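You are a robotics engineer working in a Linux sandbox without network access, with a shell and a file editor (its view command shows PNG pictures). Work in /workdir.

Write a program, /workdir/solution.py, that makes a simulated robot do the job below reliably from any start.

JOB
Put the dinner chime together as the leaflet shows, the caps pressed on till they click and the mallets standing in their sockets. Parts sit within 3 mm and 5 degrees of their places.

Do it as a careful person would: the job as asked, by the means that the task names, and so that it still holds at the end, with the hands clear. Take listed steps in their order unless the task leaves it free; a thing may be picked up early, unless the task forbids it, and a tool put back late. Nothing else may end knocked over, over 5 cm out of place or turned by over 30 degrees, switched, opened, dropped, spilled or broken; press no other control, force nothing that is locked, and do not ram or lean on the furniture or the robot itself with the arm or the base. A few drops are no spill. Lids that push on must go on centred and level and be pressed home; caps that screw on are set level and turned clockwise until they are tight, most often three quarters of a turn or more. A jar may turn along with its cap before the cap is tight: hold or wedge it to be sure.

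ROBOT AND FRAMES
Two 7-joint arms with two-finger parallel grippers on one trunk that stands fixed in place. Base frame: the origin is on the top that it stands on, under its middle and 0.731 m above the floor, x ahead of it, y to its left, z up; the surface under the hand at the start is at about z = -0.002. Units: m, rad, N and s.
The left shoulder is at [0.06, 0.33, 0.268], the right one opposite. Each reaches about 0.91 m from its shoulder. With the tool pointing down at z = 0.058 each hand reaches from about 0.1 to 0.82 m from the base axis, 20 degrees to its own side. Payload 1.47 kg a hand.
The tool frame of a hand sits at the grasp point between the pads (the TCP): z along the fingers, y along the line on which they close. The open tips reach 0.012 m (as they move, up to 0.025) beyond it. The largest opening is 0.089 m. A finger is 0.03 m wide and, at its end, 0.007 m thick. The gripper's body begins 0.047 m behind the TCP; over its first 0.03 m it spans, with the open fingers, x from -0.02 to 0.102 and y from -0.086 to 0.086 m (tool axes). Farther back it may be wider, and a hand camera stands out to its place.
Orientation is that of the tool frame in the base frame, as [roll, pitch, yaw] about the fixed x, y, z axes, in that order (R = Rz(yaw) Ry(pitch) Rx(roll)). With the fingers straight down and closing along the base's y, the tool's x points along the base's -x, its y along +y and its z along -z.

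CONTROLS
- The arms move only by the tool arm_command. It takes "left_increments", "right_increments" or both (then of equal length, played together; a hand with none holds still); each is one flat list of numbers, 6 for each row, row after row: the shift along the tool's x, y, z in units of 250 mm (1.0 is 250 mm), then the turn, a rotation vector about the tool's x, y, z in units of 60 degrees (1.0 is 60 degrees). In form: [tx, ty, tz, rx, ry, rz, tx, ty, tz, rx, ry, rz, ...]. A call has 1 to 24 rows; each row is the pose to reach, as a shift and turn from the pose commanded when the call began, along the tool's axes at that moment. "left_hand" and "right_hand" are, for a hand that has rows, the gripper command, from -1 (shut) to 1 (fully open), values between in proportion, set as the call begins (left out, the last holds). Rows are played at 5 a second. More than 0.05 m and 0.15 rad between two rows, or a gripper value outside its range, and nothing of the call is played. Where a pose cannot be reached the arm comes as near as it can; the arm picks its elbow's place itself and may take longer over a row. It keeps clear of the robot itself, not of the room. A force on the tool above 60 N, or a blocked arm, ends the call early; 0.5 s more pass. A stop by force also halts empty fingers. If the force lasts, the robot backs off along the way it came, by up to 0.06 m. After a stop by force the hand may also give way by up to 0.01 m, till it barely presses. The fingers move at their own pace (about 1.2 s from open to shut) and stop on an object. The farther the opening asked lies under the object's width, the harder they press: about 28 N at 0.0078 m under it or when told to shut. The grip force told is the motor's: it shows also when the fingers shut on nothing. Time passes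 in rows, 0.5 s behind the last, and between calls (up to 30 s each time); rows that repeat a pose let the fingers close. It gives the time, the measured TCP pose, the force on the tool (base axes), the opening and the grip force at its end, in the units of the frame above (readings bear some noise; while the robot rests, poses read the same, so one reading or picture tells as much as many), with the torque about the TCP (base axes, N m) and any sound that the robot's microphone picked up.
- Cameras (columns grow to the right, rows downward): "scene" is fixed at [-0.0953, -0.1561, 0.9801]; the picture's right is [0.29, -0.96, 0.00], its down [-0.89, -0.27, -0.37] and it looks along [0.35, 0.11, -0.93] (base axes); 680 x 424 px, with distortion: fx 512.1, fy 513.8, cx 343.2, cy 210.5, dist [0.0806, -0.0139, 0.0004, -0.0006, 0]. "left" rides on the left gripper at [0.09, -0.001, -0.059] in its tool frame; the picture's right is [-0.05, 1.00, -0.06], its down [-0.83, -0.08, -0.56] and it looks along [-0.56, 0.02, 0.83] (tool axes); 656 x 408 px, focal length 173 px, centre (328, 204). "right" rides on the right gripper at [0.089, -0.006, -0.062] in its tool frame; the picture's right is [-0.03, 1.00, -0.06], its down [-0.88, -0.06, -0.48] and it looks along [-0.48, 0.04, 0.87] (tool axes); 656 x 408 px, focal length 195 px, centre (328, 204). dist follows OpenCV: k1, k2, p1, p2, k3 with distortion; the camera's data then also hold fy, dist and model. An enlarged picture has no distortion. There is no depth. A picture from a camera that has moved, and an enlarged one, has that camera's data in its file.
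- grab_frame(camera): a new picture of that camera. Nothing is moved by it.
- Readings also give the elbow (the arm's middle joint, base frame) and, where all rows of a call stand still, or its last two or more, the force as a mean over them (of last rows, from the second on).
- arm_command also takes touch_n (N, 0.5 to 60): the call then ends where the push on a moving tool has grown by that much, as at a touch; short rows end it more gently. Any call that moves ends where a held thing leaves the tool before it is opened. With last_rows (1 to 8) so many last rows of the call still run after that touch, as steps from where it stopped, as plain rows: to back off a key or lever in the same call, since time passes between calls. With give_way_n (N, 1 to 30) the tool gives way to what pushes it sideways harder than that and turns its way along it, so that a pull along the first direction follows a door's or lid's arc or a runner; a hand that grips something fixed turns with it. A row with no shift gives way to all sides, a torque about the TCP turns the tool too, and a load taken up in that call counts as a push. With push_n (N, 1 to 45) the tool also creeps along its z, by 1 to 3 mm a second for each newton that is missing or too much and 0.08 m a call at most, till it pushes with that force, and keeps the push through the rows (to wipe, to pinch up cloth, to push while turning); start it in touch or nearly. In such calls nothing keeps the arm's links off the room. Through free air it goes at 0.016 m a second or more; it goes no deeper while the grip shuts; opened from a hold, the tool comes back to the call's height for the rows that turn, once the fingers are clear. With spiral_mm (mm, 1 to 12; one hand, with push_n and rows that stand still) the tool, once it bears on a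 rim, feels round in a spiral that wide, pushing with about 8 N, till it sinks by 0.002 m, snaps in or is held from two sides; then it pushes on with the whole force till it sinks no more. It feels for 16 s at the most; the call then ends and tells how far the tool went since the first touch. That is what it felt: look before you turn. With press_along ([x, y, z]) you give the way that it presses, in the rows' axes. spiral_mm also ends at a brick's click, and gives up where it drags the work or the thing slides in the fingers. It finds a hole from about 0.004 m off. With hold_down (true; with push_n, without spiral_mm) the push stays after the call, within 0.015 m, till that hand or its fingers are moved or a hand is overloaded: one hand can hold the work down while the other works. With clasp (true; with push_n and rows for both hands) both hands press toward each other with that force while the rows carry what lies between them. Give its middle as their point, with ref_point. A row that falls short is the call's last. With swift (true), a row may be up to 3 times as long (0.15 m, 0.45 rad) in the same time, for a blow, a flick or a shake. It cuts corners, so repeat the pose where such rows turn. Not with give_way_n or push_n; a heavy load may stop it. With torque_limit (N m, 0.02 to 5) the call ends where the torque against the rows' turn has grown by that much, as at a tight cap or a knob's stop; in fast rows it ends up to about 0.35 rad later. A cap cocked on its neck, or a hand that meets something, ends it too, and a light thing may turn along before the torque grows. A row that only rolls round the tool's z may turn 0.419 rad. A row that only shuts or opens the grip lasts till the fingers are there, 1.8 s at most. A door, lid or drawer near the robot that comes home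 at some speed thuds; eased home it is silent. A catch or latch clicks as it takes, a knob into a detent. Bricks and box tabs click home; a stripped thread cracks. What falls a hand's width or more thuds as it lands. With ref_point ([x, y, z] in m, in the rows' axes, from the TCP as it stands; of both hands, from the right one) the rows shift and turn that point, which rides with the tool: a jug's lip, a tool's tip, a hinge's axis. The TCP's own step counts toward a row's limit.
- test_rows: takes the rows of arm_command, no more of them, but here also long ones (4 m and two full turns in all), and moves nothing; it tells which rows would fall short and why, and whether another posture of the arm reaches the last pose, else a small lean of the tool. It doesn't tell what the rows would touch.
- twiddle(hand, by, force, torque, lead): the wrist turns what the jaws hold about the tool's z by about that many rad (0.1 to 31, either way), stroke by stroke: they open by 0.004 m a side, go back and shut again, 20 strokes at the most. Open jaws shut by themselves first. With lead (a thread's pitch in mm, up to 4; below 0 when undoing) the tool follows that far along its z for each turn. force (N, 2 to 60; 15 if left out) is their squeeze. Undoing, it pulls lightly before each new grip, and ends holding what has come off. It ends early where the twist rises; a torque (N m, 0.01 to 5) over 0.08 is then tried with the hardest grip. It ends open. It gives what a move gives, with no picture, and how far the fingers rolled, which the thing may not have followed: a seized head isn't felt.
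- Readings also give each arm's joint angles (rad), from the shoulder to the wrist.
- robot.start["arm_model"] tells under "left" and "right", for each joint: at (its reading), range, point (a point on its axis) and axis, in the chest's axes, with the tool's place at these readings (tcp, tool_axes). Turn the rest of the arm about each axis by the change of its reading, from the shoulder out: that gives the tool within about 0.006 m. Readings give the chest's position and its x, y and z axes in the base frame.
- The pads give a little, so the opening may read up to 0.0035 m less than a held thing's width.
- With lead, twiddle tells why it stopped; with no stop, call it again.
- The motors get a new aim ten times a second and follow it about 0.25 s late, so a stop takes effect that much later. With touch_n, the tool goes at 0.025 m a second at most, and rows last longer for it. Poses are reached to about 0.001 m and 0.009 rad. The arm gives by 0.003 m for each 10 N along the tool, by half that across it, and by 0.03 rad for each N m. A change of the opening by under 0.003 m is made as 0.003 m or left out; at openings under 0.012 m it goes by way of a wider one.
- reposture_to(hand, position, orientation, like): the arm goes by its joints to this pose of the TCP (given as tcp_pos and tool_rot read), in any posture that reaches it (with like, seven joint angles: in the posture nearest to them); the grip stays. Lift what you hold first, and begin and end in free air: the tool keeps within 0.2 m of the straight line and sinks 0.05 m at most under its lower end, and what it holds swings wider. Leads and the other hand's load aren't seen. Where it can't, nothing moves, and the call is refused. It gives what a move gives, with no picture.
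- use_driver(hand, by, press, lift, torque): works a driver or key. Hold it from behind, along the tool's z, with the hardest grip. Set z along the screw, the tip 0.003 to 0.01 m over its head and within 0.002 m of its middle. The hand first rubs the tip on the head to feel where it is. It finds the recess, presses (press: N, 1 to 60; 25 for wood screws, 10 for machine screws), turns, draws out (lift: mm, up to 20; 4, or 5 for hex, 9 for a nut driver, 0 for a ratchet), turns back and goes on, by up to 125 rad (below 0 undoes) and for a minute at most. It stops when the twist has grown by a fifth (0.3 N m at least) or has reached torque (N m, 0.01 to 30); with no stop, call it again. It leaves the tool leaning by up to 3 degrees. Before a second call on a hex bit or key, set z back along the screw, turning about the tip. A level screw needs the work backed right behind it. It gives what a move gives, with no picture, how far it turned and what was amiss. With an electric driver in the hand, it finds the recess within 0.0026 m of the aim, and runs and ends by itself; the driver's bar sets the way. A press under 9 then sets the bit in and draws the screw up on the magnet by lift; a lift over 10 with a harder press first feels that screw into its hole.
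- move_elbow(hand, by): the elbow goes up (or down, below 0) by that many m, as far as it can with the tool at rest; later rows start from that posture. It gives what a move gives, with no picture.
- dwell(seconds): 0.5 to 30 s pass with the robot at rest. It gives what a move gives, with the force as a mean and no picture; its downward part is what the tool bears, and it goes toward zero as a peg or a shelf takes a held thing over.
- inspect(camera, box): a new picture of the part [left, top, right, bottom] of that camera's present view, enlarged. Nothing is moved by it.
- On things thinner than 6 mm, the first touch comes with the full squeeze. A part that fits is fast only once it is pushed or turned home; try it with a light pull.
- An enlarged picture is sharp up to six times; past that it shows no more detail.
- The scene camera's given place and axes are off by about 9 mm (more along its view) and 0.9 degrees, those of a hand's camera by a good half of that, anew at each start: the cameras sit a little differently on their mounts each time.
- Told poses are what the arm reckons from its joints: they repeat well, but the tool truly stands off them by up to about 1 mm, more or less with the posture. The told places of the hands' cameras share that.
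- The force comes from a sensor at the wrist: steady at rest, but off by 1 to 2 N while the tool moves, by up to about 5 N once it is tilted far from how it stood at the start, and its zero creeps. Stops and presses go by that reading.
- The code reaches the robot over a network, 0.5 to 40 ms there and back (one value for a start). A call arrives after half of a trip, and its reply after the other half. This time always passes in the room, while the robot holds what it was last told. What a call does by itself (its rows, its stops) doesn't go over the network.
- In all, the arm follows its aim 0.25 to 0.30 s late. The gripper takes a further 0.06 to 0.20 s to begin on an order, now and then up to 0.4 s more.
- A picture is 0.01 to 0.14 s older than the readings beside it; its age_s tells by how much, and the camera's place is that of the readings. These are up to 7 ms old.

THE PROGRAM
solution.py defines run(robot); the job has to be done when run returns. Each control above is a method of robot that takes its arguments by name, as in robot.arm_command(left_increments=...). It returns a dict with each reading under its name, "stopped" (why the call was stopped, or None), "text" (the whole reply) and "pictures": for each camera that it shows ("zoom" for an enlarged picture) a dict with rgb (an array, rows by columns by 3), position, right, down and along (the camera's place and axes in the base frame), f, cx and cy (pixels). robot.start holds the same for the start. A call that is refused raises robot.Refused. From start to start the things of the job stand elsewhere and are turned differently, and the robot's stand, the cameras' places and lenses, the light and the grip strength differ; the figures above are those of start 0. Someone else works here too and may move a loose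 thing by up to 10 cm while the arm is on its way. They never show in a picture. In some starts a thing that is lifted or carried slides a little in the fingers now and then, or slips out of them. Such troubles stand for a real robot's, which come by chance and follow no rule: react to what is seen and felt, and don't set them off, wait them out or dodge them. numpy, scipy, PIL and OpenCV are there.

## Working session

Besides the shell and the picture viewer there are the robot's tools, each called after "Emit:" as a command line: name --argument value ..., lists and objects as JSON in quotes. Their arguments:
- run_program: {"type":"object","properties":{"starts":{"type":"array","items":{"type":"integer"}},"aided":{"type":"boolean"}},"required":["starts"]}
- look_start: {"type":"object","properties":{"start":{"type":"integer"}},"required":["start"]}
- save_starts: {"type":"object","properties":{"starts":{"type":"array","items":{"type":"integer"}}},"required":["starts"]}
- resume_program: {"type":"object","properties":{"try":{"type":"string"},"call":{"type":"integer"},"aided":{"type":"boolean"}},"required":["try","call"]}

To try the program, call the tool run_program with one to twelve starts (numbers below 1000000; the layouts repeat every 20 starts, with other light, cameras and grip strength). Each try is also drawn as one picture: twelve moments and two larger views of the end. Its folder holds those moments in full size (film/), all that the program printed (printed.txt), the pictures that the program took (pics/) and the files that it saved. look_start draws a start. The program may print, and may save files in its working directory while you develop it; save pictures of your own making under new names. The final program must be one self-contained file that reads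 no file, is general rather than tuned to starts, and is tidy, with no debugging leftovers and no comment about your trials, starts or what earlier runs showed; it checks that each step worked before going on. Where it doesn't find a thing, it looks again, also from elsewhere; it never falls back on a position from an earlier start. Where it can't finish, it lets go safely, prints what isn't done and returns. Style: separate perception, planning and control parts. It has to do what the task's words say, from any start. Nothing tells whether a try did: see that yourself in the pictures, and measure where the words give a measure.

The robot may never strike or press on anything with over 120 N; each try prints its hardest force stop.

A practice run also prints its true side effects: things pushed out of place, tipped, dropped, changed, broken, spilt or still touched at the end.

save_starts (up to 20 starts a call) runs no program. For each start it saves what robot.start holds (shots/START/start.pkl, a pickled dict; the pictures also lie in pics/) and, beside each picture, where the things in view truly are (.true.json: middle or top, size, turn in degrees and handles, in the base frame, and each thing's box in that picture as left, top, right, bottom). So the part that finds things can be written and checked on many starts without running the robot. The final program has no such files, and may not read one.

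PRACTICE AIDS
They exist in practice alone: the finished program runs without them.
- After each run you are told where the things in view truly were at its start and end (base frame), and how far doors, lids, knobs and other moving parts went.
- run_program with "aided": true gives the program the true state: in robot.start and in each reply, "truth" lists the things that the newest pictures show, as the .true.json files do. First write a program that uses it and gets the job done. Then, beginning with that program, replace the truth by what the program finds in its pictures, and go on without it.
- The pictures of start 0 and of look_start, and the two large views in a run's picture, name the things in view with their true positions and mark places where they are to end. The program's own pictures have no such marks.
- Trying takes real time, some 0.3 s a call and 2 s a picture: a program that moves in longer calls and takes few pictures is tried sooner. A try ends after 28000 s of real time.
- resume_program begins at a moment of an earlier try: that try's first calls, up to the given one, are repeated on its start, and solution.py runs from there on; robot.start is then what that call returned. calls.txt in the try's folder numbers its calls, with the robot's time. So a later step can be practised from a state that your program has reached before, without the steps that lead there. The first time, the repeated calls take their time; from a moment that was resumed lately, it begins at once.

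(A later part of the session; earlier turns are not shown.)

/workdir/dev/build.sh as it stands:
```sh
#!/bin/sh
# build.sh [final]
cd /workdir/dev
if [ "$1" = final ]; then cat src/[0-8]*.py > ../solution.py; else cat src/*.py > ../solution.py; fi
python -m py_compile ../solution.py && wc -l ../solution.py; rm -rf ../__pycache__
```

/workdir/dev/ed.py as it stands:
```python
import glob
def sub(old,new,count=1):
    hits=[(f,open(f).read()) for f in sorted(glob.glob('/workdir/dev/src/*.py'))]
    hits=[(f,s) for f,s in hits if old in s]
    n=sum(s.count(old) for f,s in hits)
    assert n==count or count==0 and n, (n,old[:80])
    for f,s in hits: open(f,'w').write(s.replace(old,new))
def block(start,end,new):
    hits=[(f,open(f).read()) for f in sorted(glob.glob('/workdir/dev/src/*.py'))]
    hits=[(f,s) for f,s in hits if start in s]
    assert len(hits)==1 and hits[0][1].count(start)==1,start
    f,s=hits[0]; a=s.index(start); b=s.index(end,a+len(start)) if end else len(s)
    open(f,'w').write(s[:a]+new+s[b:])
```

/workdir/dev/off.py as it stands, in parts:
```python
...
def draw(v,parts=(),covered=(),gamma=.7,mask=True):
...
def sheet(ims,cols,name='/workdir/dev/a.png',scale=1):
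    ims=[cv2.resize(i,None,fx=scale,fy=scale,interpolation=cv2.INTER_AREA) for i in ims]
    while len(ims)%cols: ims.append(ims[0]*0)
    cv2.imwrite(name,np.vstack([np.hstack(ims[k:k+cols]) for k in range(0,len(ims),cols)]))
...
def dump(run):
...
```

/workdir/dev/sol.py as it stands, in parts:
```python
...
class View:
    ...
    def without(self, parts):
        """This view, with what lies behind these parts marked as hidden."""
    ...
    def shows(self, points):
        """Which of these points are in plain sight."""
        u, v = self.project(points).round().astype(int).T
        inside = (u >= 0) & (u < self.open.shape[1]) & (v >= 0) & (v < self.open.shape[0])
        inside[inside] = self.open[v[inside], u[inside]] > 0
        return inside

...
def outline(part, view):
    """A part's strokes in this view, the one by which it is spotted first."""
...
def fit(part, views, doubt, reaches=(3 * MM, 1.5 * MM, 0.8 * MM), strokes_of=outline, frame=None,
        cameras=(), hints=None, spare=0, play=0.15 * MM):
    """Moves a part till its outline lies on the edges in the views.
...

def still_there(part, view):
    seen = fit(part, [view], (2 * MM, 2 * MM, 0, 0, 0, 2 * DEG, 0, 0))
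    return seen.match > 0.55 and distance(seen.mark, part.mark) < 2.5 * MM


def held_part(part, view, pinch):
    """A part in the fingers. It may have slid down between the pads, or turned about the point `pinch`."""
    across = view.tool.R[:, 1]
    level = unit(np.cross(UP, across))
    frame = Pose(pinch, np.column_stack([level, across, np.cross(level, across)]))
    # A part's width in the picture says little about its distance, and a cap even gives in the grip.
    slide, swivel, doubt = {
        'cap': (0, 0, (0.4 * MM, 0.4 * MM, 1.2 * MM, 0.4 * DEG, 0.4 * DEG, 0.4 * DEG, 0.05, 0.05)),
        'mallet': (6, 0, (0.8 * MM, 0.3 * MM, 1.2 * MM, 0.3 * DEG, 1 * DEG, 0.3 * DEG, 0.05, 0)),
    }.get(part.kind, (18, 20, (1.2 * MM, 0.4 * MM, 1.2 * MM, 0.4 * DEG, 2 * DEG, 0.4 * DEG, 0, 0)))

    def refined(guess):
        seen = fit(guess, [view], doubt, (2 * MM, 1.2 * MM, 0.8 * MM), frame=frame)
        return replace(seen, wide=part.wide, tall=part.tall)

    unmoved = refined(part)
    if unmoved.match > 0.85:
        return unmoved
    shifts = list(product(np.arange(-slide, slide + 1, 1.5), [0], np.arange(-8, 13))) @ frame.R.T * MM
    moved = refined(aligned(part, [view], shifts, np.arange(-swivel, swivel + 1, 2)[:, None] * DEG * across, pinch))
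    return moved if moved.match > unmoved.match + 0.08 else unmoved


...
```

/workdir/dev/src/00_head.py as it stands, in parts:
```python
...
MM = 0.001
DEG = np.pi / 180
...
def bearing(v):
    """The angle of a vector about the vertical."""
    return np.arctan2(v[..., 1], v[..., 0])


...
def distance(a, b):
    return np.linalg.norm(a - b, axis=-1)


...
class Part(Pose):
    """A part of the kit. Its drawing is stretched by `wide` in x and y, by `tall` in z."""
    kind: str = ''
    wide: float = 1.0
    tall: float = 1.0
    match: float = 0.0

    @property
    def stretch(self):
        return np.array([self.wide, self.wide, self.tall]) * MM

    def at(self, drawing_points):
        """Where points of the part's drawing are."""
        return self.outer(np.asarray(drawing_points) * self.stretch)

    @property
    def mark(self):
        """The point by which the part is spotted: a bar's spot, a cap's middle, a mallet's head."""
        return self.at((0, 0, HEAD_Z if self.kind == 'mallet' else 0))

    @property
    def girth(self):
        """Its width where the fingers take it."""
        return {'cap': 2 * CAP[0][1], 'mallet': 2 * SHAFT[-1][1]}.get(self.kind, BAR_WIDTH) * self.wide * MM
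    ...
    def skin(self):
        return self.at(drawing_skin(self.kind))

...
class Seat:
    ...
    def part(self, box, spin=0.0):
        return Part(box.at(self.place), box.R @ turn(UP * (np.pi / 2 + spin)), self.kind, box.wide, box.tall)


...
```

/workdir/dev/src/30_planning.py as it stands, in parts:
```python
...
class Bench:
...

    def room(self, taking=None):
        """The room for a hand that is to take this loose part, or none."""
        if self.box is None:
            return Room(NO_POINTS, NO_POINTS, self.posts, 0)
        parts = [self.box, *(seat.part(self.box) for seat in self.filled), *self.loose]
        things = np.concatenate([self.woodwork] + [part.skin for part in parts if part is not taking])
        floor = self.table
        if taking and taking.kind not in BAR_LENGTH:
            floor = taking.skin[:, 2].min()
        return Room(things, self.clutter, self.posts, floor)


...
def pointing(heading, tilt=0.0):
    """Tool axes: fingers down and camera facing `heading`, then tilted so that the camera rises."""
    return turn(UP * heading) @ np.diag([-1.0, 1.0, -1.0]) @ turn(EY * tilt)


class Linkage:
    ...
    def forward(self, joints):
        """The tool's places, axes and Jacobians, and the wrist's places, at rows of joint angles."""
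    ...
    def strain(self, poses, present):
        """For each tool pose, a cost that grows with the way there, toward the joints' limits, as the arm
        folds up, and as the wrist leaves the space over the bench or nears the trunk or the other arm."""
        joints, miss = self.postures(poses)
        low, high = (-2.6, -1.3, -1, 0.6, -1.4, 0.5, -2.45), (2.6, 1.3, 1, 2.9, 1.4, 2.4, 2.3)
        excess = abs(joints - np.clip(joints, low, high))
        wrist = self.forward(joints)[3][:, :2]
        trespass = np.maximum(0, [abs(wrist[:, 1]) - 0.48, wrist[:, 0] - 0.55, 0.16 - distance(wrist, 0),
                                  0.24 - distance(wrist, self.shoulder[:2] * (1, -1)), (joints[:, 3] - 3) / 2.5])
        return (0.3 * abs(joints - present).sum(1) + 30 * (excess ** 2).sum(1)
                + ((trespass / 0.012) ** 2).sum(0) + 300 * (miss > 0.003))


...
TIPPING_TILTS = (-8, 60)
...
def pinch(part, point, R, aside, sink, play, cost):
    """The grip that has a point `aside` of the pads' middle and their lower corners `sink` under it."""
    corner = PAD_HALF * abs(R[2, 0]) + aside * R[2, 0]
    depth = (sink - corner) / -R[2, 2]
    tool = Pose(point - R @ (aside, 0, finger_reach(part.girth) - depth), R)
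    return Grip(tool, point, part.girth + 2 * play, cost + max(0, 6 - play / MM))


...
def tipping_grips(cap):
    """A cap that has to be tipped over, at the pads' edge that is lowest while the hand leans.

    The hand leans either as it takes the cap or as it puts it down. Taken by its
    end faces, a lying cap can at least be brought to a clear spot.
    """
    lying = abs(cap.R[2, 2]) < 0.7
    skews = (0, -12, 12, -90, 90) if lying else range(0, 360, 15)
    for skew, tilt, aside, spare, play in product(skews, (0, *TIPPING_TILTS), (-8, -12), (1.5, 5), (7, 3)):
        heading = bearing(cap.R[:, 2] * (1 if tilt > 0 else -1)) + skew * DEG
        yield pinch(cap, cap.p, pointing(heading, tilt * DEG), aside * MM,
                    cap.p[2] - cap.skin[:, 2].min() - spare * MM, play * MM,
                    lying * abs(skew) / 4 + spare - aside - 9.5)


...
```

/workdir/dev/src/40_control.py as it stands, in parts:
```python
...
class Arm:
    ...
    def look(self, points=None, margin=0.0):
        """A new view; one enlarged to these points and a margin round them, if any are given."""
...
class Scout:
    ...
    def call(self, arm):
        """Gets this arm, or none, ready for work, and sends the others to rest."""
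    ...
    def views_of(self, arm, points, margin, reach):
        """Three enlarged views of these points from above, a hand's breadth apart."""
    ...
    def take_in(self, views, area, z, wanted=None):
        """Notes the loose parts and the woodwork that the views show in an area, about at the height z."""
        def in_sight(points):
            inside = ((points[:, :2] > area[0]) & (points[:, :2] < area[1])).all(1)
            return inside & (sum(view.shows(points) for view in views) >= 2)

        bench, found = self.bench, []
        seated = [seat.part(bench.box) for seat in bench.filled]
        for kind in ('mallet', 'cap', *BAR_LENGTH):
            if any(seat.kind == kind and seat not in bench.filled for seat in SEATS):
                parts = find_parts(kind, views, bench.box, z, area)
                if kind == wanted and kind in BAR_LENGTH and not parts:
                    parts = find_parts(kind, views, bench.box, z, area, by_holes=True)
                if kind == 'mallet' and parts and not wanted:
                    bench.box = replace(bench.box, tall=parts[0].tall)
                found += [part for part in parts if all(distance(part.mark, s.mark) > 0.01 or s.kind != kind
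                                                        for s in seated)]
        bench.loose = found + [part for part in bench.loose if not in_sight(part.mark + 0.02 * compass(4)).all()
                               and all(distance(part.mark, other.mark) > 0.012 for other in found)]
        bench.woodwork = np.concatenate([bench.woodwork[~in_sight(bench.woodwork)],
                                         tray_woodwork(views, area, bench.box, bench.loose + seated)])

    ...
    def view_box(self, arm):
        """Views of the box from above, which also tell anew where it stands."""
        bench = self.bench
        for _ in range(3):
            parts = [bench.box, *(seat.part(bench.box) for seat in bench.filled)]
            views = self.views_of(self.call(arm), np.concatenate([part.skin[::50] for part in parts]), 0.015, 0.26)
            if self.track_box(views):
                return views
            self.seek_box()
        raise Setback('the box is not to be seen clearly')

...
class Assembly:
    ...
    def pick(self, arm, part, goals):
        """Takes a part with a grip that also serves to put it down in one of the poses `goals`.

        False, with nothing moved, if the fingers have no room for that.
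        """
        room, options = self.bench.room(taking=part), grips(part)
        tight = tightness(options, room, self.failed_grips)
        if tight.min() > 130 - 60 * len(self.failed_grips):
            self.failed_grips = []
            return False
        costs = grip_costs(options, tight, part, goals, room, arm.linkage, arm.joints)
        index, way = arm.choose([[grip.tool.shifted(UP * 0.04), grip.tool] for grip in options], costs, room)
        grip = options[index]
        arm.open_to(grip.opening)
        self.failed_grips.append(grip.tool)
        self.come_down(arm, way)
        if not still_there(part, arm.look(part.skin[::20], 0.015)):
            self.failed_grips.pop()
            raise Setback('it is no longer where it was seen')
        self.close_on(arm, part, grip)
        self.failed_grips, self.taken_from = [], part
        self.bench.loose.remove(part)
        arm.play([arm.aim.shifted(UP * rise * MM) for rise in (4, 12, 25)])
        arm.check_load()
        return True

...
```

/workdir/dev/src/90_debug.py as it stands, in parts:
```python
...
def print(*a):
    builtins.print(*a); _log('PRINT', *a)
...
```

```bash
cd /workdir/dev && grep -v "short:" ../runs/021_start1/log.txt | sed 's/  */ /g' | cut -c1-190 | sed -n '1,36p'; echo ...;  grep -v "short:" ../runs/021_start1/log.txt | sed 's/  */ /g' | cut -c1-190 | grep -B6 -A6 "checking the chime: the right"; grep "short:" ../runs/021_start1/log.txt | tail -2
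```

```text
 631.0 c431 v-1 choose left cost1.4 rank0 [423.6 10.5 234.8] h40 tilt14 roll0 top308 q[ 0.2 -0.8 -0.3 2.4 -0.2 1.5 -2. ]
 639.0 c437 v2 track True box m0.98 at[308.2 14.1 46.2] err[-0.8 0.1 -0.2] tilt0.0/0 dyaw-0.1
 639.0 c437 v2 sits True red m1.00 at[396.9 25. 61.4] err[-1. -0. 1.] tilt0.2/0 dyaw-0.0 off [ 0.6 0.3 -0.2]
 639.0 c437 v2 sits True yellow m0.99 at[345.9 18.9 61.8] err[-1.1 -0.1 1.4] tilt0.4/0 dyaw-0.0 off [0.5 0.4 0.2]
 639.0 c437 v2 sits True green m1.00 at[295.2 12.8 61.6] err[-0.8 -0.2 1.2] tilt0.6/0 dyaw-0.4 off [0.7 0.4 0. ]
 639.0 c437 v2 sits True blue m0.99 at[243.9 6.3 61.5] err[-1.1 0.3 1.1] tilt0.1/0 dyaw-0.2 off [ 0.4 0. -0.1]
 639.0 c437 v2 sits True cap m1.00 at[403. -26.7 71.8] err[-1. 0.3 0.8] tilt0.9/0 off [ 0.5 -0. -0.4]
 639.0 c437 v2 sits True cap m1.00 at[351.3 -26.9 71.7] err[-0.7 0.1 0.7] tilt0.2/0 off [ 0.4 -0.1 -0.4]
 639.0 c437 v2 sits True cap m1.00 at[299.7 -28.2 71.7] err[-0.3 -0.2 0.7] tilt0.2/0 off [ 0.4 -0. -0.4]
 645.5 c441 v2 choose right cost2.3 rank0 [ 227.8 -386.4 130.5] h-40 tilt14 roll0 top308 q[ 0.1 -0.8 -0.3 2.4 -0.2 1.5 -2. ]
 653.0 c447 v5 examine cap m0.96 at[ 204.5 -286.4 6.1] err[ 0.5 -0.4 0.1] tilt88.8/89
 653.0 c447 v5 tight 0.0
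 653.0 c448 v5 choose right cost20.9 rank0 [ 221.3 -287.1 25. ] h-3 tilt60 roll0 top131 q[ 0.1 -0.9 -0.5 2.9 -0.3 1.3 -2.5]
 664.7 c451 v5 feel False of-62.9 z65.1 w30.0 F[ 0.7 0.4 -0.1]
 664.7 c452 v6 hover True cap m0.85 at[ 204.9 -286.6 6.1] err[ 0.9 -0.6 0.1] tilt88.8/89
 669.5 c453 v6 feel True of-40.0 z27.8 w30.0 F[0.5 0.5 0.8]
 670.7 c454 v6 PRINT While fitting the cap of the blue bar: the fingers did not get round it.
 670.7 c455 v6 choose right cost3.7 rank0 [ 227.6 -386. 127.8] h-40 tilt14 roll0 top128 q[-0.1 0.3 0.2 2.5 0.1 1.5 -3. ]
 679.5 c462 v9 examine cap m0.92 at[ 204.6 -286.4 6.3] err[ 0.6 -0.4 0.3] tilt88.7/89
 679.5 c462 v9 tight 0.2
 679.5 c463 v9 choose right cost33.5 rank0 [ 227.4 -287.5 28.7] h-3 tilt60 roll0 top128 q[-0.3 -0.8 -0.1 2.9 0. 1.2 -2.8]
 689.0 c465 v9 feel False of-59.1 z69.2 w30.0 F[ 0.4 0.2 -0.2]
 689.0 c466 v10 hover True cap m0.85 at[ 204.7 -286.6 6.3] err[ 0.7 -0.6 0.3] tilt88.7/89
 694.6 c468 v10 feel False of-40.0 z29.2 w30.0 F[ 0.6 0.3 -0.2]
 699.3 c471 v10 PRINT While fitting the cap of the blue bar: the fingers did not get round it.
 699.3 c472 v10 choose right cost3.6 rank0 [ 227.7 -386.1 128. ] h-40 tilt14 roll0 top128 q[-0.1 0.3 0.1 2.4 0.1 1.5 -3.1]
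 708.1 c479 v13 examine cap m0.97 at[ 200.7 -286.6 6. ] err[-0.3 -0.6 0. ] tilt89.0/89
 708.1 c479 v13 tight 0.4
 708.1 c480 v13 choose right cost34.0 rank0 [ 209.5 -286.6 25. ] h-0 tilt60 roll0 top128 q[-0.3 -0.8 -0.1 2.9 0. 1.2 -2.8]
 718.7 c483 v13 feel False of-63.0 z65.0 w30.0 F[0.6 0.5 0.1]
 718.7 c484 v14 hover True cap m0.94 at[ 201.3 -286.7 6. ] err[ 0.3 -0.7 0. ] tilt89.0/89
 724.3 c486 v14 feel False of-40.0 z25.3 w30.0 F[0.3 0.3 0.5]
 727.6 c488 v14 picked True
 727.6 c489 v14 choose right cost8.5 rank0 [ 245.2 -176.6 25.5] h180 tilt-8 roll0 top53 q[-0.2 0.3 0.3 2.5 0. 1.4 -3. ]
 740.7 c492 v14 feel True of-40.0 z25.2 w14.5 F[0.7 0. 0.6]
 743.6 c494 v14 SET DOWN
...
 892.9 c586 v36 picked True
 892.9 c587 v36 choose right cost3.2 rank0 [239.6 89.7 176.6] h-114 tilt-50 roll-0 top207 q[ 0.1 0.5 -0. 2. 0.2 1.4 3. ]
 905.1 c591 v37 held mallet m0.99 at[208.2 21.9 62.2] err[-0.3 -0. 0. ] tilt0.3/0 tall1.098/1.094 moved [-0.2 -0.4 0.1] [ 0. -0.1 -0. ] w7.9/7.9
 905.1 c592 v38 track True box m0.99 at[308.7 14.6 46.2] err[-0.3 0.6 -0.2] tilt0.0/0 dyaw-0.1
 912.1 c595 v38 feel True of-51.0 z130.8 w7.9 F[ 0.7 -0.4 0.4]
 915.5 c597 v38 SEATED the second mallet
 915.5 c627 v38 PRINT While checking the chime: the right arm finds no pose in reach.
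 917.4 c629 v38 reply None {'right hand out of reach, approached as far as the arm can': 'row 1 (row 1: the arm would meet the other arm; short by 0.008 m and 0.0 rad)'}
 917.4 c630 v38 REFUSED reposture_to it found no way there; nothing moved
 917.4 c630 v38 PRINT While checking the chime: it found no way there; nothing moved.
 918.2 c632 v38 reply None {'right hand out of reach, approached as far as the arm can': 'row 1 (row 1: the arm would meet the other arm; short by 0.036 m and 0.0 rad)'}
 921.3 c633 v38 UNWOUND right
 923.0 c635 v38 choose right cost1.7 rank0 [323.8 -94.9 282.7] h-40 tilt14 roll0 top308 q[-0. -0.7 -0.2 2.4 -0.1 1.5 -2. ]
 915.5 c628 v38   short: right hand would fall short: row 1, 2, 3 (row 1: the arm would meet the other arm; short by 0.107 m and 0.0 rad; another posture of the arm reaches the last pos
 917.4 c631 v38   short: right hand would fall short: row 1, 2, 3 (row 1: the arm would meet the other arm; short by 0.108 m and 0.0 rad; another posture of the arm reaches the last pos
```

```bash
cd /workdir/dev && cat > e29.py <<'EOF'
from ed import *
sub('''    for skew, tilt, aside, spare, play in product(skews, (0, *TIPPING_TILTS), (-8, -12), (1.5, 5), (7, 3)):
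        heading = bearing(cap.R[:, 2] * (1 if tilt > 0 else -1)) + skew * DEG
        yield pinch(cap, cap.p, pointing(heading, tilt * DEG), aside * MM,
                    cap.p[2] - cap.skin[:, 2].min() - spare * MM, play * MM,
                    lying * abs(skew) / 4 + spare - aside - 9.5)
''','''    for skew, tilt, spare, play in product(skews, (0, *TIPPING_TILTS), (1.5, 3.5), (7, 3)):
        heading = bearing(cap.R[:, 2] * (1 if tilt > 0 else -1)) + skew * DEG
        yield pinch(cap, cap.p, pointing(heading, tilt * DEG), (-11 if tilt > 0 else -9) * MM,
                    cap.p[2] - cap.skin[:, 2].min() - spare * MM, play * MM,
                    lying * abs(skew) / 4 + 3 * (spare - 1.5) + 2 * (tilt < 0))
''')
sub('''        wrist = self.forward(joints)[3][:, :2]
        trespass = np.maximum(0, [abs(wrist[:, 1]) - 0.48, wrist[:, 0] - 0.55, 0.16 - distance(wrist, 0),
                                  0.24 - distance(wrist, self.shoulder[:2] * (1, -1)), (joints[:, 3] - 3) / 2.5])
''','''        tcp, R, _, wrist = self.forward(joints)
        wrist, inward = wrist[:, :2], -np.sign(self.shoulder[1])
        trespass = np.maximum(0, [(joints[:, 3] - 3) / 2.5, abs(wrist[:, 1]) - 0.48, wrist[:, 0] - 0.55,
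                                  0.16 - distance(wrist, 0), 0.24 - distance(wrist, self.shoulder[:2] * (1, -1)),
                                  inward * (tcp[:, 1] - 0.28 * R[:, 1, 2]) - 0.21])
''')
EOF
python e29.py && ./build.sh
```

```text
2120 ../solution.py
```

Emit:
run_program --starts '[9,10,11,12]' --aided true

```text
start 9: the program ran to its end; ended at 682 s after 444 calls; force stops 0; side effects: none; picture: runs/022_start9/film.png
truly, at the start (base frame, m): chime box middle [0.275, -0.032, 0.026], turned 3.0 degrees; red spot tone bar middle [0.271, 0.21, 0.011], turned 93.0 degrees; yellow spot tone bar middle [0.289, 0.336, 0.011], turned 101.0 degrees; green spot tone bar middle [0.286, 0.161, 0.011], turned 88.0 degrees; blue spot tone bar middle [0.282, 0.279, 0.011], turned 91.0 degrees; chime mallet middle [0.327, -0.296, 0.014], turned -89.0 degrees; chime mallet middle [0.328, -0.349, 0.014], turned -89.0 degrees; bar cap middle [0.343, -0.191, 0.002], turned -81.0 degrees; bar cap middle [0.198, -0.327, 0.002], turned -130.0 degrees; bar cap middle [0.353, -0.233, 0.007], turned 12.0 degrees; bar cap middle [0.387, -0.217, 0.007], turned 60.0 degrees; bar tray middle [0.289, 0.239, 0.001], turned -92.0 degrees; mallet tray middle [0.333, -0.296, 0.005], turned -89.0 degrees; leaflet middle [0.555, -0.082, 0.122], turned -87.0 degrees; yellow t-shirt middle [0.472, -0.504, 0.028], its own corners (two of the hem, then the upper outer ends) [[0.463, -0.431, 0.0], [0.475, -0.498, 0.0], [0.384, -0.556, 0.0], [0.54, -0.449, 0.0]], the middle of its top edge [0.456, -0.584, 0.003], 21% lying open; clothes basket middle [0.463, -0.502, 0.034], turned -176.0 degrees
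truly, at the end (base frame, m): chime box middle [0.275, -0.031, 0.026], turned 3.0 degrees; red spot tone bar middle [0.188, -0.036, 0.043], turned -177.0 degrees; yellow spot tone bar middle [0.238, -0.033, 0.043], turned 3.0 degrees; green spot tone bar middle [0.289, -0.03, 0.043], turned -177.0 degrees; blue spot tone bar middle [0.339, -0.027, 0.043], turned 3.0 degrees; chime mallet middle [0.368, 0.032, 0.079], turned -128.0 degrees; chime mallet middle [0.372, -0.045, 0.079], turned 12.0 degrees; bar cap middle [0.286, 0.009, 0.055], turned -49.0 degrees; bar cap middle [0.185, 0.015, 0.055], turned -78.0 degrees; bar cap middle [0.236, 0.012, 0.055], turned 65.0 degrees; bar cap middle [0.337, 0.008, 0.055], turned 96.0 degrees; mallet tray middle [0.337, -0.297, 0.005], turned -90.0 degrees; yellow t-shirt middle [0.472, -0.504, 0.028], its own corners (two of the hem, then the upper outer ends) [[0.463, -0.431, 0.0], [0.475, -0.498, 0.0], [0.384, -0.556, 0.0], [0.54, -0.449, 0.0]], the middle of its top edge [0.456, -0.584, 0.003], 21% lying open; clothes basket middle [0.463, -0.502, 0.034], turned -176.0 degrees; bar tray middle [0.289, 0.239, 0.001], turned -92.0 degrees
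The chime is put together.
clock 682 calls 444 views 110 cpu 38

start 10: the program ran to its end; ended at 663 s after 431 calls; force stops 0; side effects: none; picture: runs/022_start10/film.png
truly, at the start (base frame, m): chime box middle [0.342, -0.046, 0.029], turned 177.0 degrees; red spot tone bar middle [0.411, 0.201, 0.013], turned -93.0 degrees; yellow spot tone bar middle [0.402, 0.328, 0.013], turned 90.0 degrees; green spot tone bar middle [0.401, 0.149, 0.013], turned 90.0 degrees; blue spot tone bar middle [0.401, 0.269, 0.013], turned 90.0 degrees; chime mallet middle [0.343, -0.334, 0.016], turned -91.0 degrees; chime mallet middle [0.341, -0.394, 0.016], turned -91.0 degrees; bar cap middle [0.213, -0.216, 0.002], turned 77.0 degrees; bar cap middle [0.207, -0.347, 0.002], turned 60.0 degrees; bar cap middle [0.399, -0.2, 0.002], turned -115.0 degrees; bar cap middle [0.451, -0.267, 0.008], turned -97.0 degrees; mallet tray middle [0.35, -0.335, 0.005], turned -91.0 degrees; bar tray middle [0.401, 0.239, 0.001], turned -90.0 degrees; yellow t-shirt middle [0.489, -0.599, 0.033], its own corners (two of the hem, then the upper outer ends) [[0.489, -0.514, 0.0], [0.494, -0.592, 0.0], [0.382, -0.645, -0.001], [0.574, -0.545, -0.001]], the middle of its top edge [0.46, -0.687, 0.004], 21% lying open; leaflet middle [0.65, -0.066, 0.132], turned -95.0 degrees; clothes basket middle [0.48, -0.595, 0.037], turned 177.0 degrees
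truly, at the end (base frame, m): chime box middle [0.342, -0.046, 0.029], turned 177.0 degrees; red spot tone bar middle [0.44, -0.052, 0.048], turned 177.0 degrees; yellow spot tone bar middle [0.383, -0.049, 0.048], turned -3.0 degrees; green spot tone bar middle [0.326, -0.045, 0.048], turned -3.0 degrees; blue spot tone bar middle [0.27, -0.043, 0.048], turned -3.0 degrees; chime mallet middle [0.23, -0.106, 0.089], turned 25.0 degrees; chime mallet middle [0.232, -0.02, 0.089], turned 124.0 degrees; bar cap middle [0.437, -0.108, 0.062], turned 44.0 degrees; bar cap middle [0.381, -0.099, 0.062], turned 107.0 degrees; bar cap middle [0.325, -0.091, 0.062], turned -72.0 degrees; bar cap middle [0.268, -0.083, 0.062], turned -11.0 degrees; mallet tray middle [0.35, -0.335, 0.005], turned -91.0 degrees; bar tray middle [0.401, 0.239, 0.001], turned -90.0 degrees; yellow t-shirt middle [0.489, -0.599, 0.033], its own corners (two of the hem, then the upper outer ends) [[0.489, -0.514, 0.0], [0.494, -0.592, 0.0], [0.382, -0.645, -0.001], [0.574, -0.545, -0.001]], the middle of its top edge [0.46, -0.687, 0.004], 21% lying open; clothes basket middle [0.48, -0.595, 0.037], turned 177.0 degrees
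The chime is put together.
clock 663 calls 431 views 108 cpu 37

start 11: the program ran to its end; ended at 687 s after 453 calls; force stops 0; side effects: none; picture: runs/022_start11/film.png
truly, at the start (base frame, m): chime box middle [0.24, 0.022, 0.031], turned 159.0 degrees; red spot tone bar middle [0.256, 0.33, 0.017], turned -83.0 degrees; yellow spot tone bar middle [0.262, 0.286, 0.017], turned 97.0 degrees; green spot tone bar middle [0.252, 0.386, 0.017], turned 104.0 degrees; blue spot tone bar middle [0.267, 0.242, 0.017], turned -83.0 degrees; chime mallet middle [0.291, -0.231, 0.02], turned -87.0 degrees; chime mallet middle [0.294, -0.286, 0.02], turned -87.0 degrees; bar cap middle [0.278, -0.113, 0.007], turned 71.0 degrees; bar cap middle [0.207, -0.185, 0.013], turned -30.0 degrees; bar cap middle [0.169, -0.15, 0.007], turned -64.0 degrees; bar cap middle [0.369, -0.184, 0.013], turned 39.0 degrees; leaflet middle [0.51, -0.027, 0.129], turned -83.0 degrees; mallet tray middle [0.297, -0.232, 0.01], turned -87.0 degrees; yellow t-shirt middle [0.435, -0.424, 0.033], its own corners (two of the hem, then the upper outer ends) [[0.427, -0.351, 0.005], [0.438, -0.418, 0.005], [0.346, -0.475, 0.005], [0.503, -0.37, 0.005]], the middle of its top edge [0.418, -0.503, 0.008], 20% lying open; clothes basket middle [0.426, -0.422, 0.039], turned -177.0 degrees; bar tray middle [0.259, 0.308, 0.007], turned -83.0 degrees
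truly, at the end (base frame, m): chime box middle [0.24, 0.022, 0.031], turned 159.0 degrees; red spot tone bar middle [0.325, -0.01, 0.048], turned 159.0 degrees; yellow spot tone bar middle [0.276, 0.009, 0.048], turned -21.0 degrees; green spot tone bar middle [0.228, 0.027, 0.048], turned -21.0 degrees; blue spot tone bar middle [0.178, 0.045, 0.048], turned 159.0 degrees; chime mallet middle [0.291, -0.231, 0.02], turned -87.0 degrees; chime mallet middle [0.294, -0.286, 0.02], turned -87.0 degrees; bar cap middle [0.278, -0.113, 0.007], turned 71.0 degrees; bar cap middle [0.213, -0.012, 0.061], turned -40.0 degrees; bar cap middle [0.307, -0.059, 0.061], turned -74.0 degrees; bar cap middle [0.26, -0.035, 0.061], turned 48.0 degrees; yellow t-shirt middle [0.435, -0.424, 0.033], its own corners (two of the hem, then the upper outer ends) [[0.427, -0.351, 0.005], [0.438, -0.418, 0.005], [0.346, -0.475, 0.005], [0.503, -0.37, 0.005]], the middle of its top edge [0.418, -0.503, 0.008], 20% lying open; clothes basket middle [0.426, -0.422, 0.039], turned -177.0 degrees; bar tray middle [0.259, 0.308, 0.007], turned -83.0 degrees; mallet tray middle [0.297, -0.232, 0.01], turned -87.0 degrees
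While fitting the cap of the blue bar: it is no longer where it was seen.
While fitting the cap of the blue bar: it is no longer where it was seen.
While fitting the cap of the blue bar: it is no longer where it was seen.
While fitting the cap of the blue bar: it is no longer where it was seen.
While fitting the cap of the blue bar: it is no longer where it was seen.
While fitting the cap of the blue bar: it is no longer where it was seen.
While fitting the cap of the blue bar: it is no longer where it was seen.
While fitting the cap of the blue bar: it is no longer where it was seen.
Stopping: fitting the cap of the blue bar has failed 8 times.
Not done: the cap of the blue bar is not in its place; the first mallet is not in its place; the second mallet is not in its place.
clock 687 calls 453 views 130 cpu 57

start 12: the program ran to its end; ended at 691 s after 455 calls; force stops 0; side effects: none; picture: runs/022_start12/film.png
truly, at the start (base frame, m): chime box middle [0.258, 0.053, 0.03], turned -22.0 degrees; red spot tone bar middle [0.36, 0.303, 0.014], turned 77.0 degrees; yellow spot tone bar middle [0.366, 0.418, 0.014], turned 83.0 degrees; green spot tone bar middle [0.347, 0.253, 0.014], turned 79.0 degrees; blue spot tone bar middle [0.366, 0.352, 0.014], turned 82.0 degrees; chime mallet middle [0.344, -0.212, 0.015], turned -90.0 degrees; chime mallet middle [0.344, -0.267, 0.015], turned -90.0 degrees; bar cap middle [0.214, -0.108, 0.003], turned 0.0 degrees; bar cap middle [0.254, -0.186, 0.009], turned -142.0 degrees; bar cap middle [0.384, -0.158, 0.009], turned -111.0 degrees; bar cap middle [0.422, -0.139, 0.009], turned 59.0 degrees; leaflet middle [0.591, 0.035, 0.112], turned -88.0 degrees; mallet tray middle [0.351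, -0.213, 0.006], turned -90.0 degrees; bar tray middle [0.355, 0.33, 0.003], turned -96.0 degrees; yellow t-shirt middle [0.485, -0.424, 0.029], its own corners (two of the hem, then the upper outer ends) [[0.479, -0.349, 0.001], [0.488, -0.418, 0.001], [0.393, -0.473, 0.0], [0.557, -0.371, 0.0]], the middle of its top edge [0.466, -0.504, 0.004], 20% lying open; clothes basket middle [0.476, -0.422, 0.034], turned -179.0 degrees
truly, at the end (base frame, m): chime box middle [0.259, 0.053, 0.03], turned -22.0 degrees; red spot tone bar middle [0.176, 0.086, 0.048], turned -22.0 degrees; yellow spot tone bar middle [0.224, 0.067, 0.048], turned -22.0 degrees; green spot tone bar middle [0.272, 0.048, 0.048], turned -22.0 degrees; blue spot tone bar middle [0.32, 0.029, 0.048], turned -22.0 degrees; chime mallet middle [0.374, 0.073, 0.089], turned 7.0 degrees; chime mallet middle [0.343, -0.004, 0.089], turned 48.0 degrees; bar cap middle [0.195, 0.134, 0.062], turned 9.0 degrees; bar cap middle [0.333, 0.063, 0.062], turned -112.0 degrees; bar cap middle [0.241, 0.11, 0.062], turned -87.0 degrees; bar cap middle [0.287, 0.086, 0.062], turned 87.0 degrees; bar tray middle [0.355, 0.33, 0.003], turned -96.0 degrees; yellow t-shirt middle [0.485, -0.424, 0.029], its own corners (two of the hem, then the upper outer ends) [[0.479, -0.349, 0.001], [0.488, -0.418, 0.001], [0.393, -0.473, 0.0], [0.557, -0.371, 0.0]], the middle of its top edge [0.466, -0.504, 0.004], 20% lying open; clothes basket middle [0.476, -0.422, 0.034], turned -179.0 degrees; mallet tray middle [0.351, -0.212, 0.006], turned -90.0 degrees
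The chime is put together.
clock 691 calls 455 views 108 cpu 36
```

```bash
cd /workdir/dev && python rep.py '022_*' 10; grep -v "short:" ../runs/022_start11/log.txt | sed 's/  */ /g' | cut -c1-170 | grep -m1 -B7 "no longer"
```

```text
== 022_start9
c66 v22 cal box m0.94 at[275. -32. 33.2] err[ 0. -0. -2.3] tilt0.0/0 dyaw-0.1 wide0.9665 [array([ 4.8, 1.3, 10.8, 2.4, -7.3, -6.1]), array([
c78 v28 survey right cap m0.79 at[240.1 -36.5 40.7] err[-102.9 154.5 38.7] tilt0.0/0
c94 v34 survey left cap m0.79 at[240.1 -36.5 40.7] err[-102.9 154.5 38.7] tilt0.0/0
looks per seat [1, 1, 1, 1, 2, 1, 1, 1, 1, 1]
== 022_start10
looks per seat [1, 1, 1, 1, 1, 1, 1, 1, 1, 1]
== 022_start11
c174 v52 held green m0.94 at[225.2 26.8 81. ] err[-0.8 -0.2 0.3] tilt0.8/1 dyaw0.5 moved [1.4 0.2 3.3] [ 0. 0.8 -0.1] w30.0/30.0
c203 v60 held blue m0.91 at[177. 45.7 80.9] err[-1. -0.3 0.2] tilt0.2/0 dyaw0.6 moved [1.4 0.3 2.6] [-0. -0.1 -0.1] w30.0/30.1
c368 v100 choose right cost31.3 rank0 [ 276.8 -114.3 30.1] h-120 tilt15 roll0 top137
c373 v101 hover False cap m0.37 at[ 277.2 -112.8 6.3] err[-0.8 0.2 -0.7] tilt0.1/0
c373 v101 fitting the cap of the blue bar: it is no longer where it was seen.
c381 v104 choose right cost31.2 rank0 [ 276.7 -114.2 29.9] h-120 tilt15 roll0 top137
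c384 v105 hover False cap m0.37 at[ 277.3 -112.8 6.1] err[-0.7 0.2 -0.9] tilt0.2/0
c384 v105 fitting the cap of the blue bar: it is no longer where it was seen.
c450 v129 PRINT Stopping: fitting the cap of the blue bar has failed 8 times.
looks per seat [1, 1, 2, 1, 1, 1, 1]
== 022_start12
c71 v22 UNWOUND right
looks per seat [1, 1, 1, 1, 1, 1, 1, 1, 1, 1]
 532.3 c360 v97 ROUND [ 360. -120. 0.] ['cap m0.88 at[ 277.3 -113.5 6.4] err[-0.7 -0.5 -0.6] tilt0.0/0']
 532.3 c361 v97 choose right cost1.2 rank0 [ 324.1 -187.6 136.8] h-20 tilt14 roll0 top265 q[ 0.5 -0.2 -0.3 2.2 0.1 1.4 -2.6]
 541.3 c367 v100 examine cap m0.96 at[ 277.4 -113.3 6.3] err[-0.6 -0.3 -0.7] tilt0.1/0
 541.3 c367 v100 tight 8.0
 541.3 c368 v100 choose right cost31.3 rank0 [ 276.8 -114.3 30.1] h-120 tilt15 roll0 top137 q[ 0.6 -0.3 -0.2 2.6 0.1 1. -2.5]
 554.4 c372 v100 feel False of-59.5 z70.0 w30.0 F[-0.4 0.4 1.3]
 554.4 c373 v101 hover False cap m0.37 at[ 277.2 -112.8 6.3] err[-0.8 0.2 -0.7] tilt0.1/0
 554.4 c373 v101 PRINT While fitting the cap of the blue bar: it is no longer where it was seen.
```

```bash
cd /workdir/dev && cat > t30.py <<'EOF'
from off import *
d,cams,V=dump('022_start11')
v=V[101]; L=[Part(**p) for p in d['views'][101]['loose'] if p['kind']=='cap']
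sheet([draw(V[101],L),draw(V[100],L)],2,scale=.8)
EOF
python t30.py; grep survey ../runs/022_start11/log.txt | sed 's/  */ /g' | cut -c1-120 | head -7
```

```text
 106.2 c82 v29 survey right mallet m0.95 at[ 220.5 -290. 20.2] err[-0.7 -0.1 -0.1] tilt90.2/90 tall0.910/0.906
 106.2 c82 v29 survey right mallet m0.91 at[ 217. -234.6 19. ] err[-1. 0.3 -0.7] tilt89.8/90 tall0.913/0.906
 106.2 c82 v29 survey right cap m1.00 at[ 168.7 -150.4 6.5] err[-0.3 -0.4 -0.5] tilt0.0/0
 106.2 c82 v29 survey right cap m0.99 at[ 369.1 -183.6 12.8] err[ 0.1 0.4 -0.2] tilt0.0/0
 106.2 c82 v29 survey right cap m0.81 at[ 206.1 -185.1 13.2] err[-0.9 -0.1 0.2] tilt0.0/0
 127.5 c98 v35 survey left red m1.00 at[255.2 329.9 21.5] err[-0.9 -0. 0.8] tilt2.2/0 dyaw0.4
 127.5 c98 v35 survey left yellow m1.00 at[261. 285.5 22. ] err[-1. -0.4 1.3] tilt1.4/0 dyaw0.4
```

View /workdir/dev/a.png

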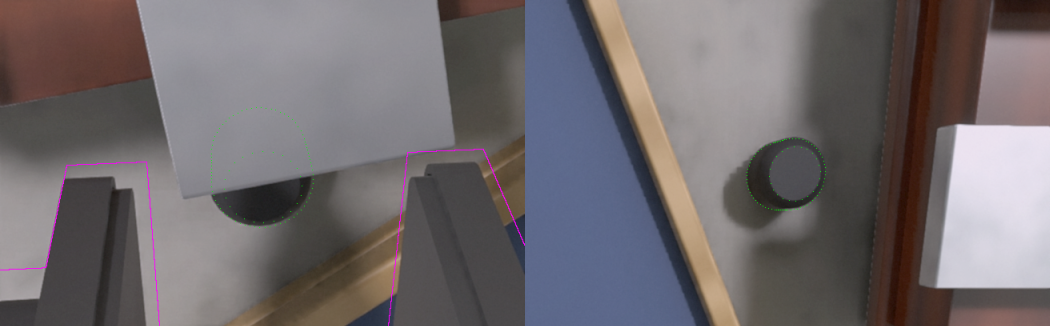

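```bash
cd /workdir/dev && cat > e30.py <<'EOF'
from ed import *
block('def still_there(part, view):','def held_part','''def still_there(part, view, others):
    """Whether a view agrees with a part's pose, as far as the other parts leave it in sight."""
    view = view.without([other for other in others if other.skin[:, 2].min() > part.mark[2]])
    if sum(view.shows(part.at(stroke[0])).sum() for stroke in outline(part, view)) < 30:
        return True
    seen = fit(part, [view], (2 * MM, 2 * MM, 0, 0, 0, 2 * DEG, 0, 0))
    return seen.match > 0.55 and distance(seen.mark, part.mark) < 2.5 * MM


''')
sub('''        if not still_there(part, arm.look(part.skin[::20], 0.015)):
            self.failed_grips.pop()
''','''        if not still_there(part, arm.look(part.skin[::20], 0.015), self.bench.parts):
''')
sub('''    def room(self, taking=None):''','''    @property
    def seated(self):
        return [seat.part(self.box) for seat in self.filled]

    @property
    def parts(self):
        return [self.box, *self.seated, *self.loose]

    def room(self, taking=None):''')
sub('''        parts = [self.box, *(seat.part(self.box) for seat in self.filled), *self.loose]
        things = np.concatenate([self.woodwork] + [part.skin for part in parts if part is not taking])
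''','''        things = np.concatenate([self.woodwork] + [part.skin for part in self.parts if part is not taking])
''')
sub('''        bench, found = self.bench, []
        seated = [seat.part(bench.box) for seat in bench.filled]
''','''        bench, seated, found = self.bench, self.bench.seated, []
''')
sub('''            parts = [bench.box, *(seat.part(bench.box) for seat in bench.filled)]
            views = self.views_of(self.call(arm), np.concatenate([part.skin[::50] for part in parts]), 0.015, 0.26)
''','''            points = np.concatenate([part.skin[::50] for part in (bench.box, *bench.seated)])
            views = self.views_of(self.call(arm), points, 0.015, 0.26)
''')
EOF
python e30.py && ./build.sh && cat > t30.py <<'EOF'
from off import *
d,cams,V=dump('022_start11')
v=V[101]; L=[Part(**p) for p in d['views'][101]['loose']]
print(still_there([p for p in L if p.kind=='cap'][0],v,[v.box,*[s.part(v.box) for s in v.filled],*L]))
EOF
python t30.py
```

```text
2129 ../solution.py
True
```

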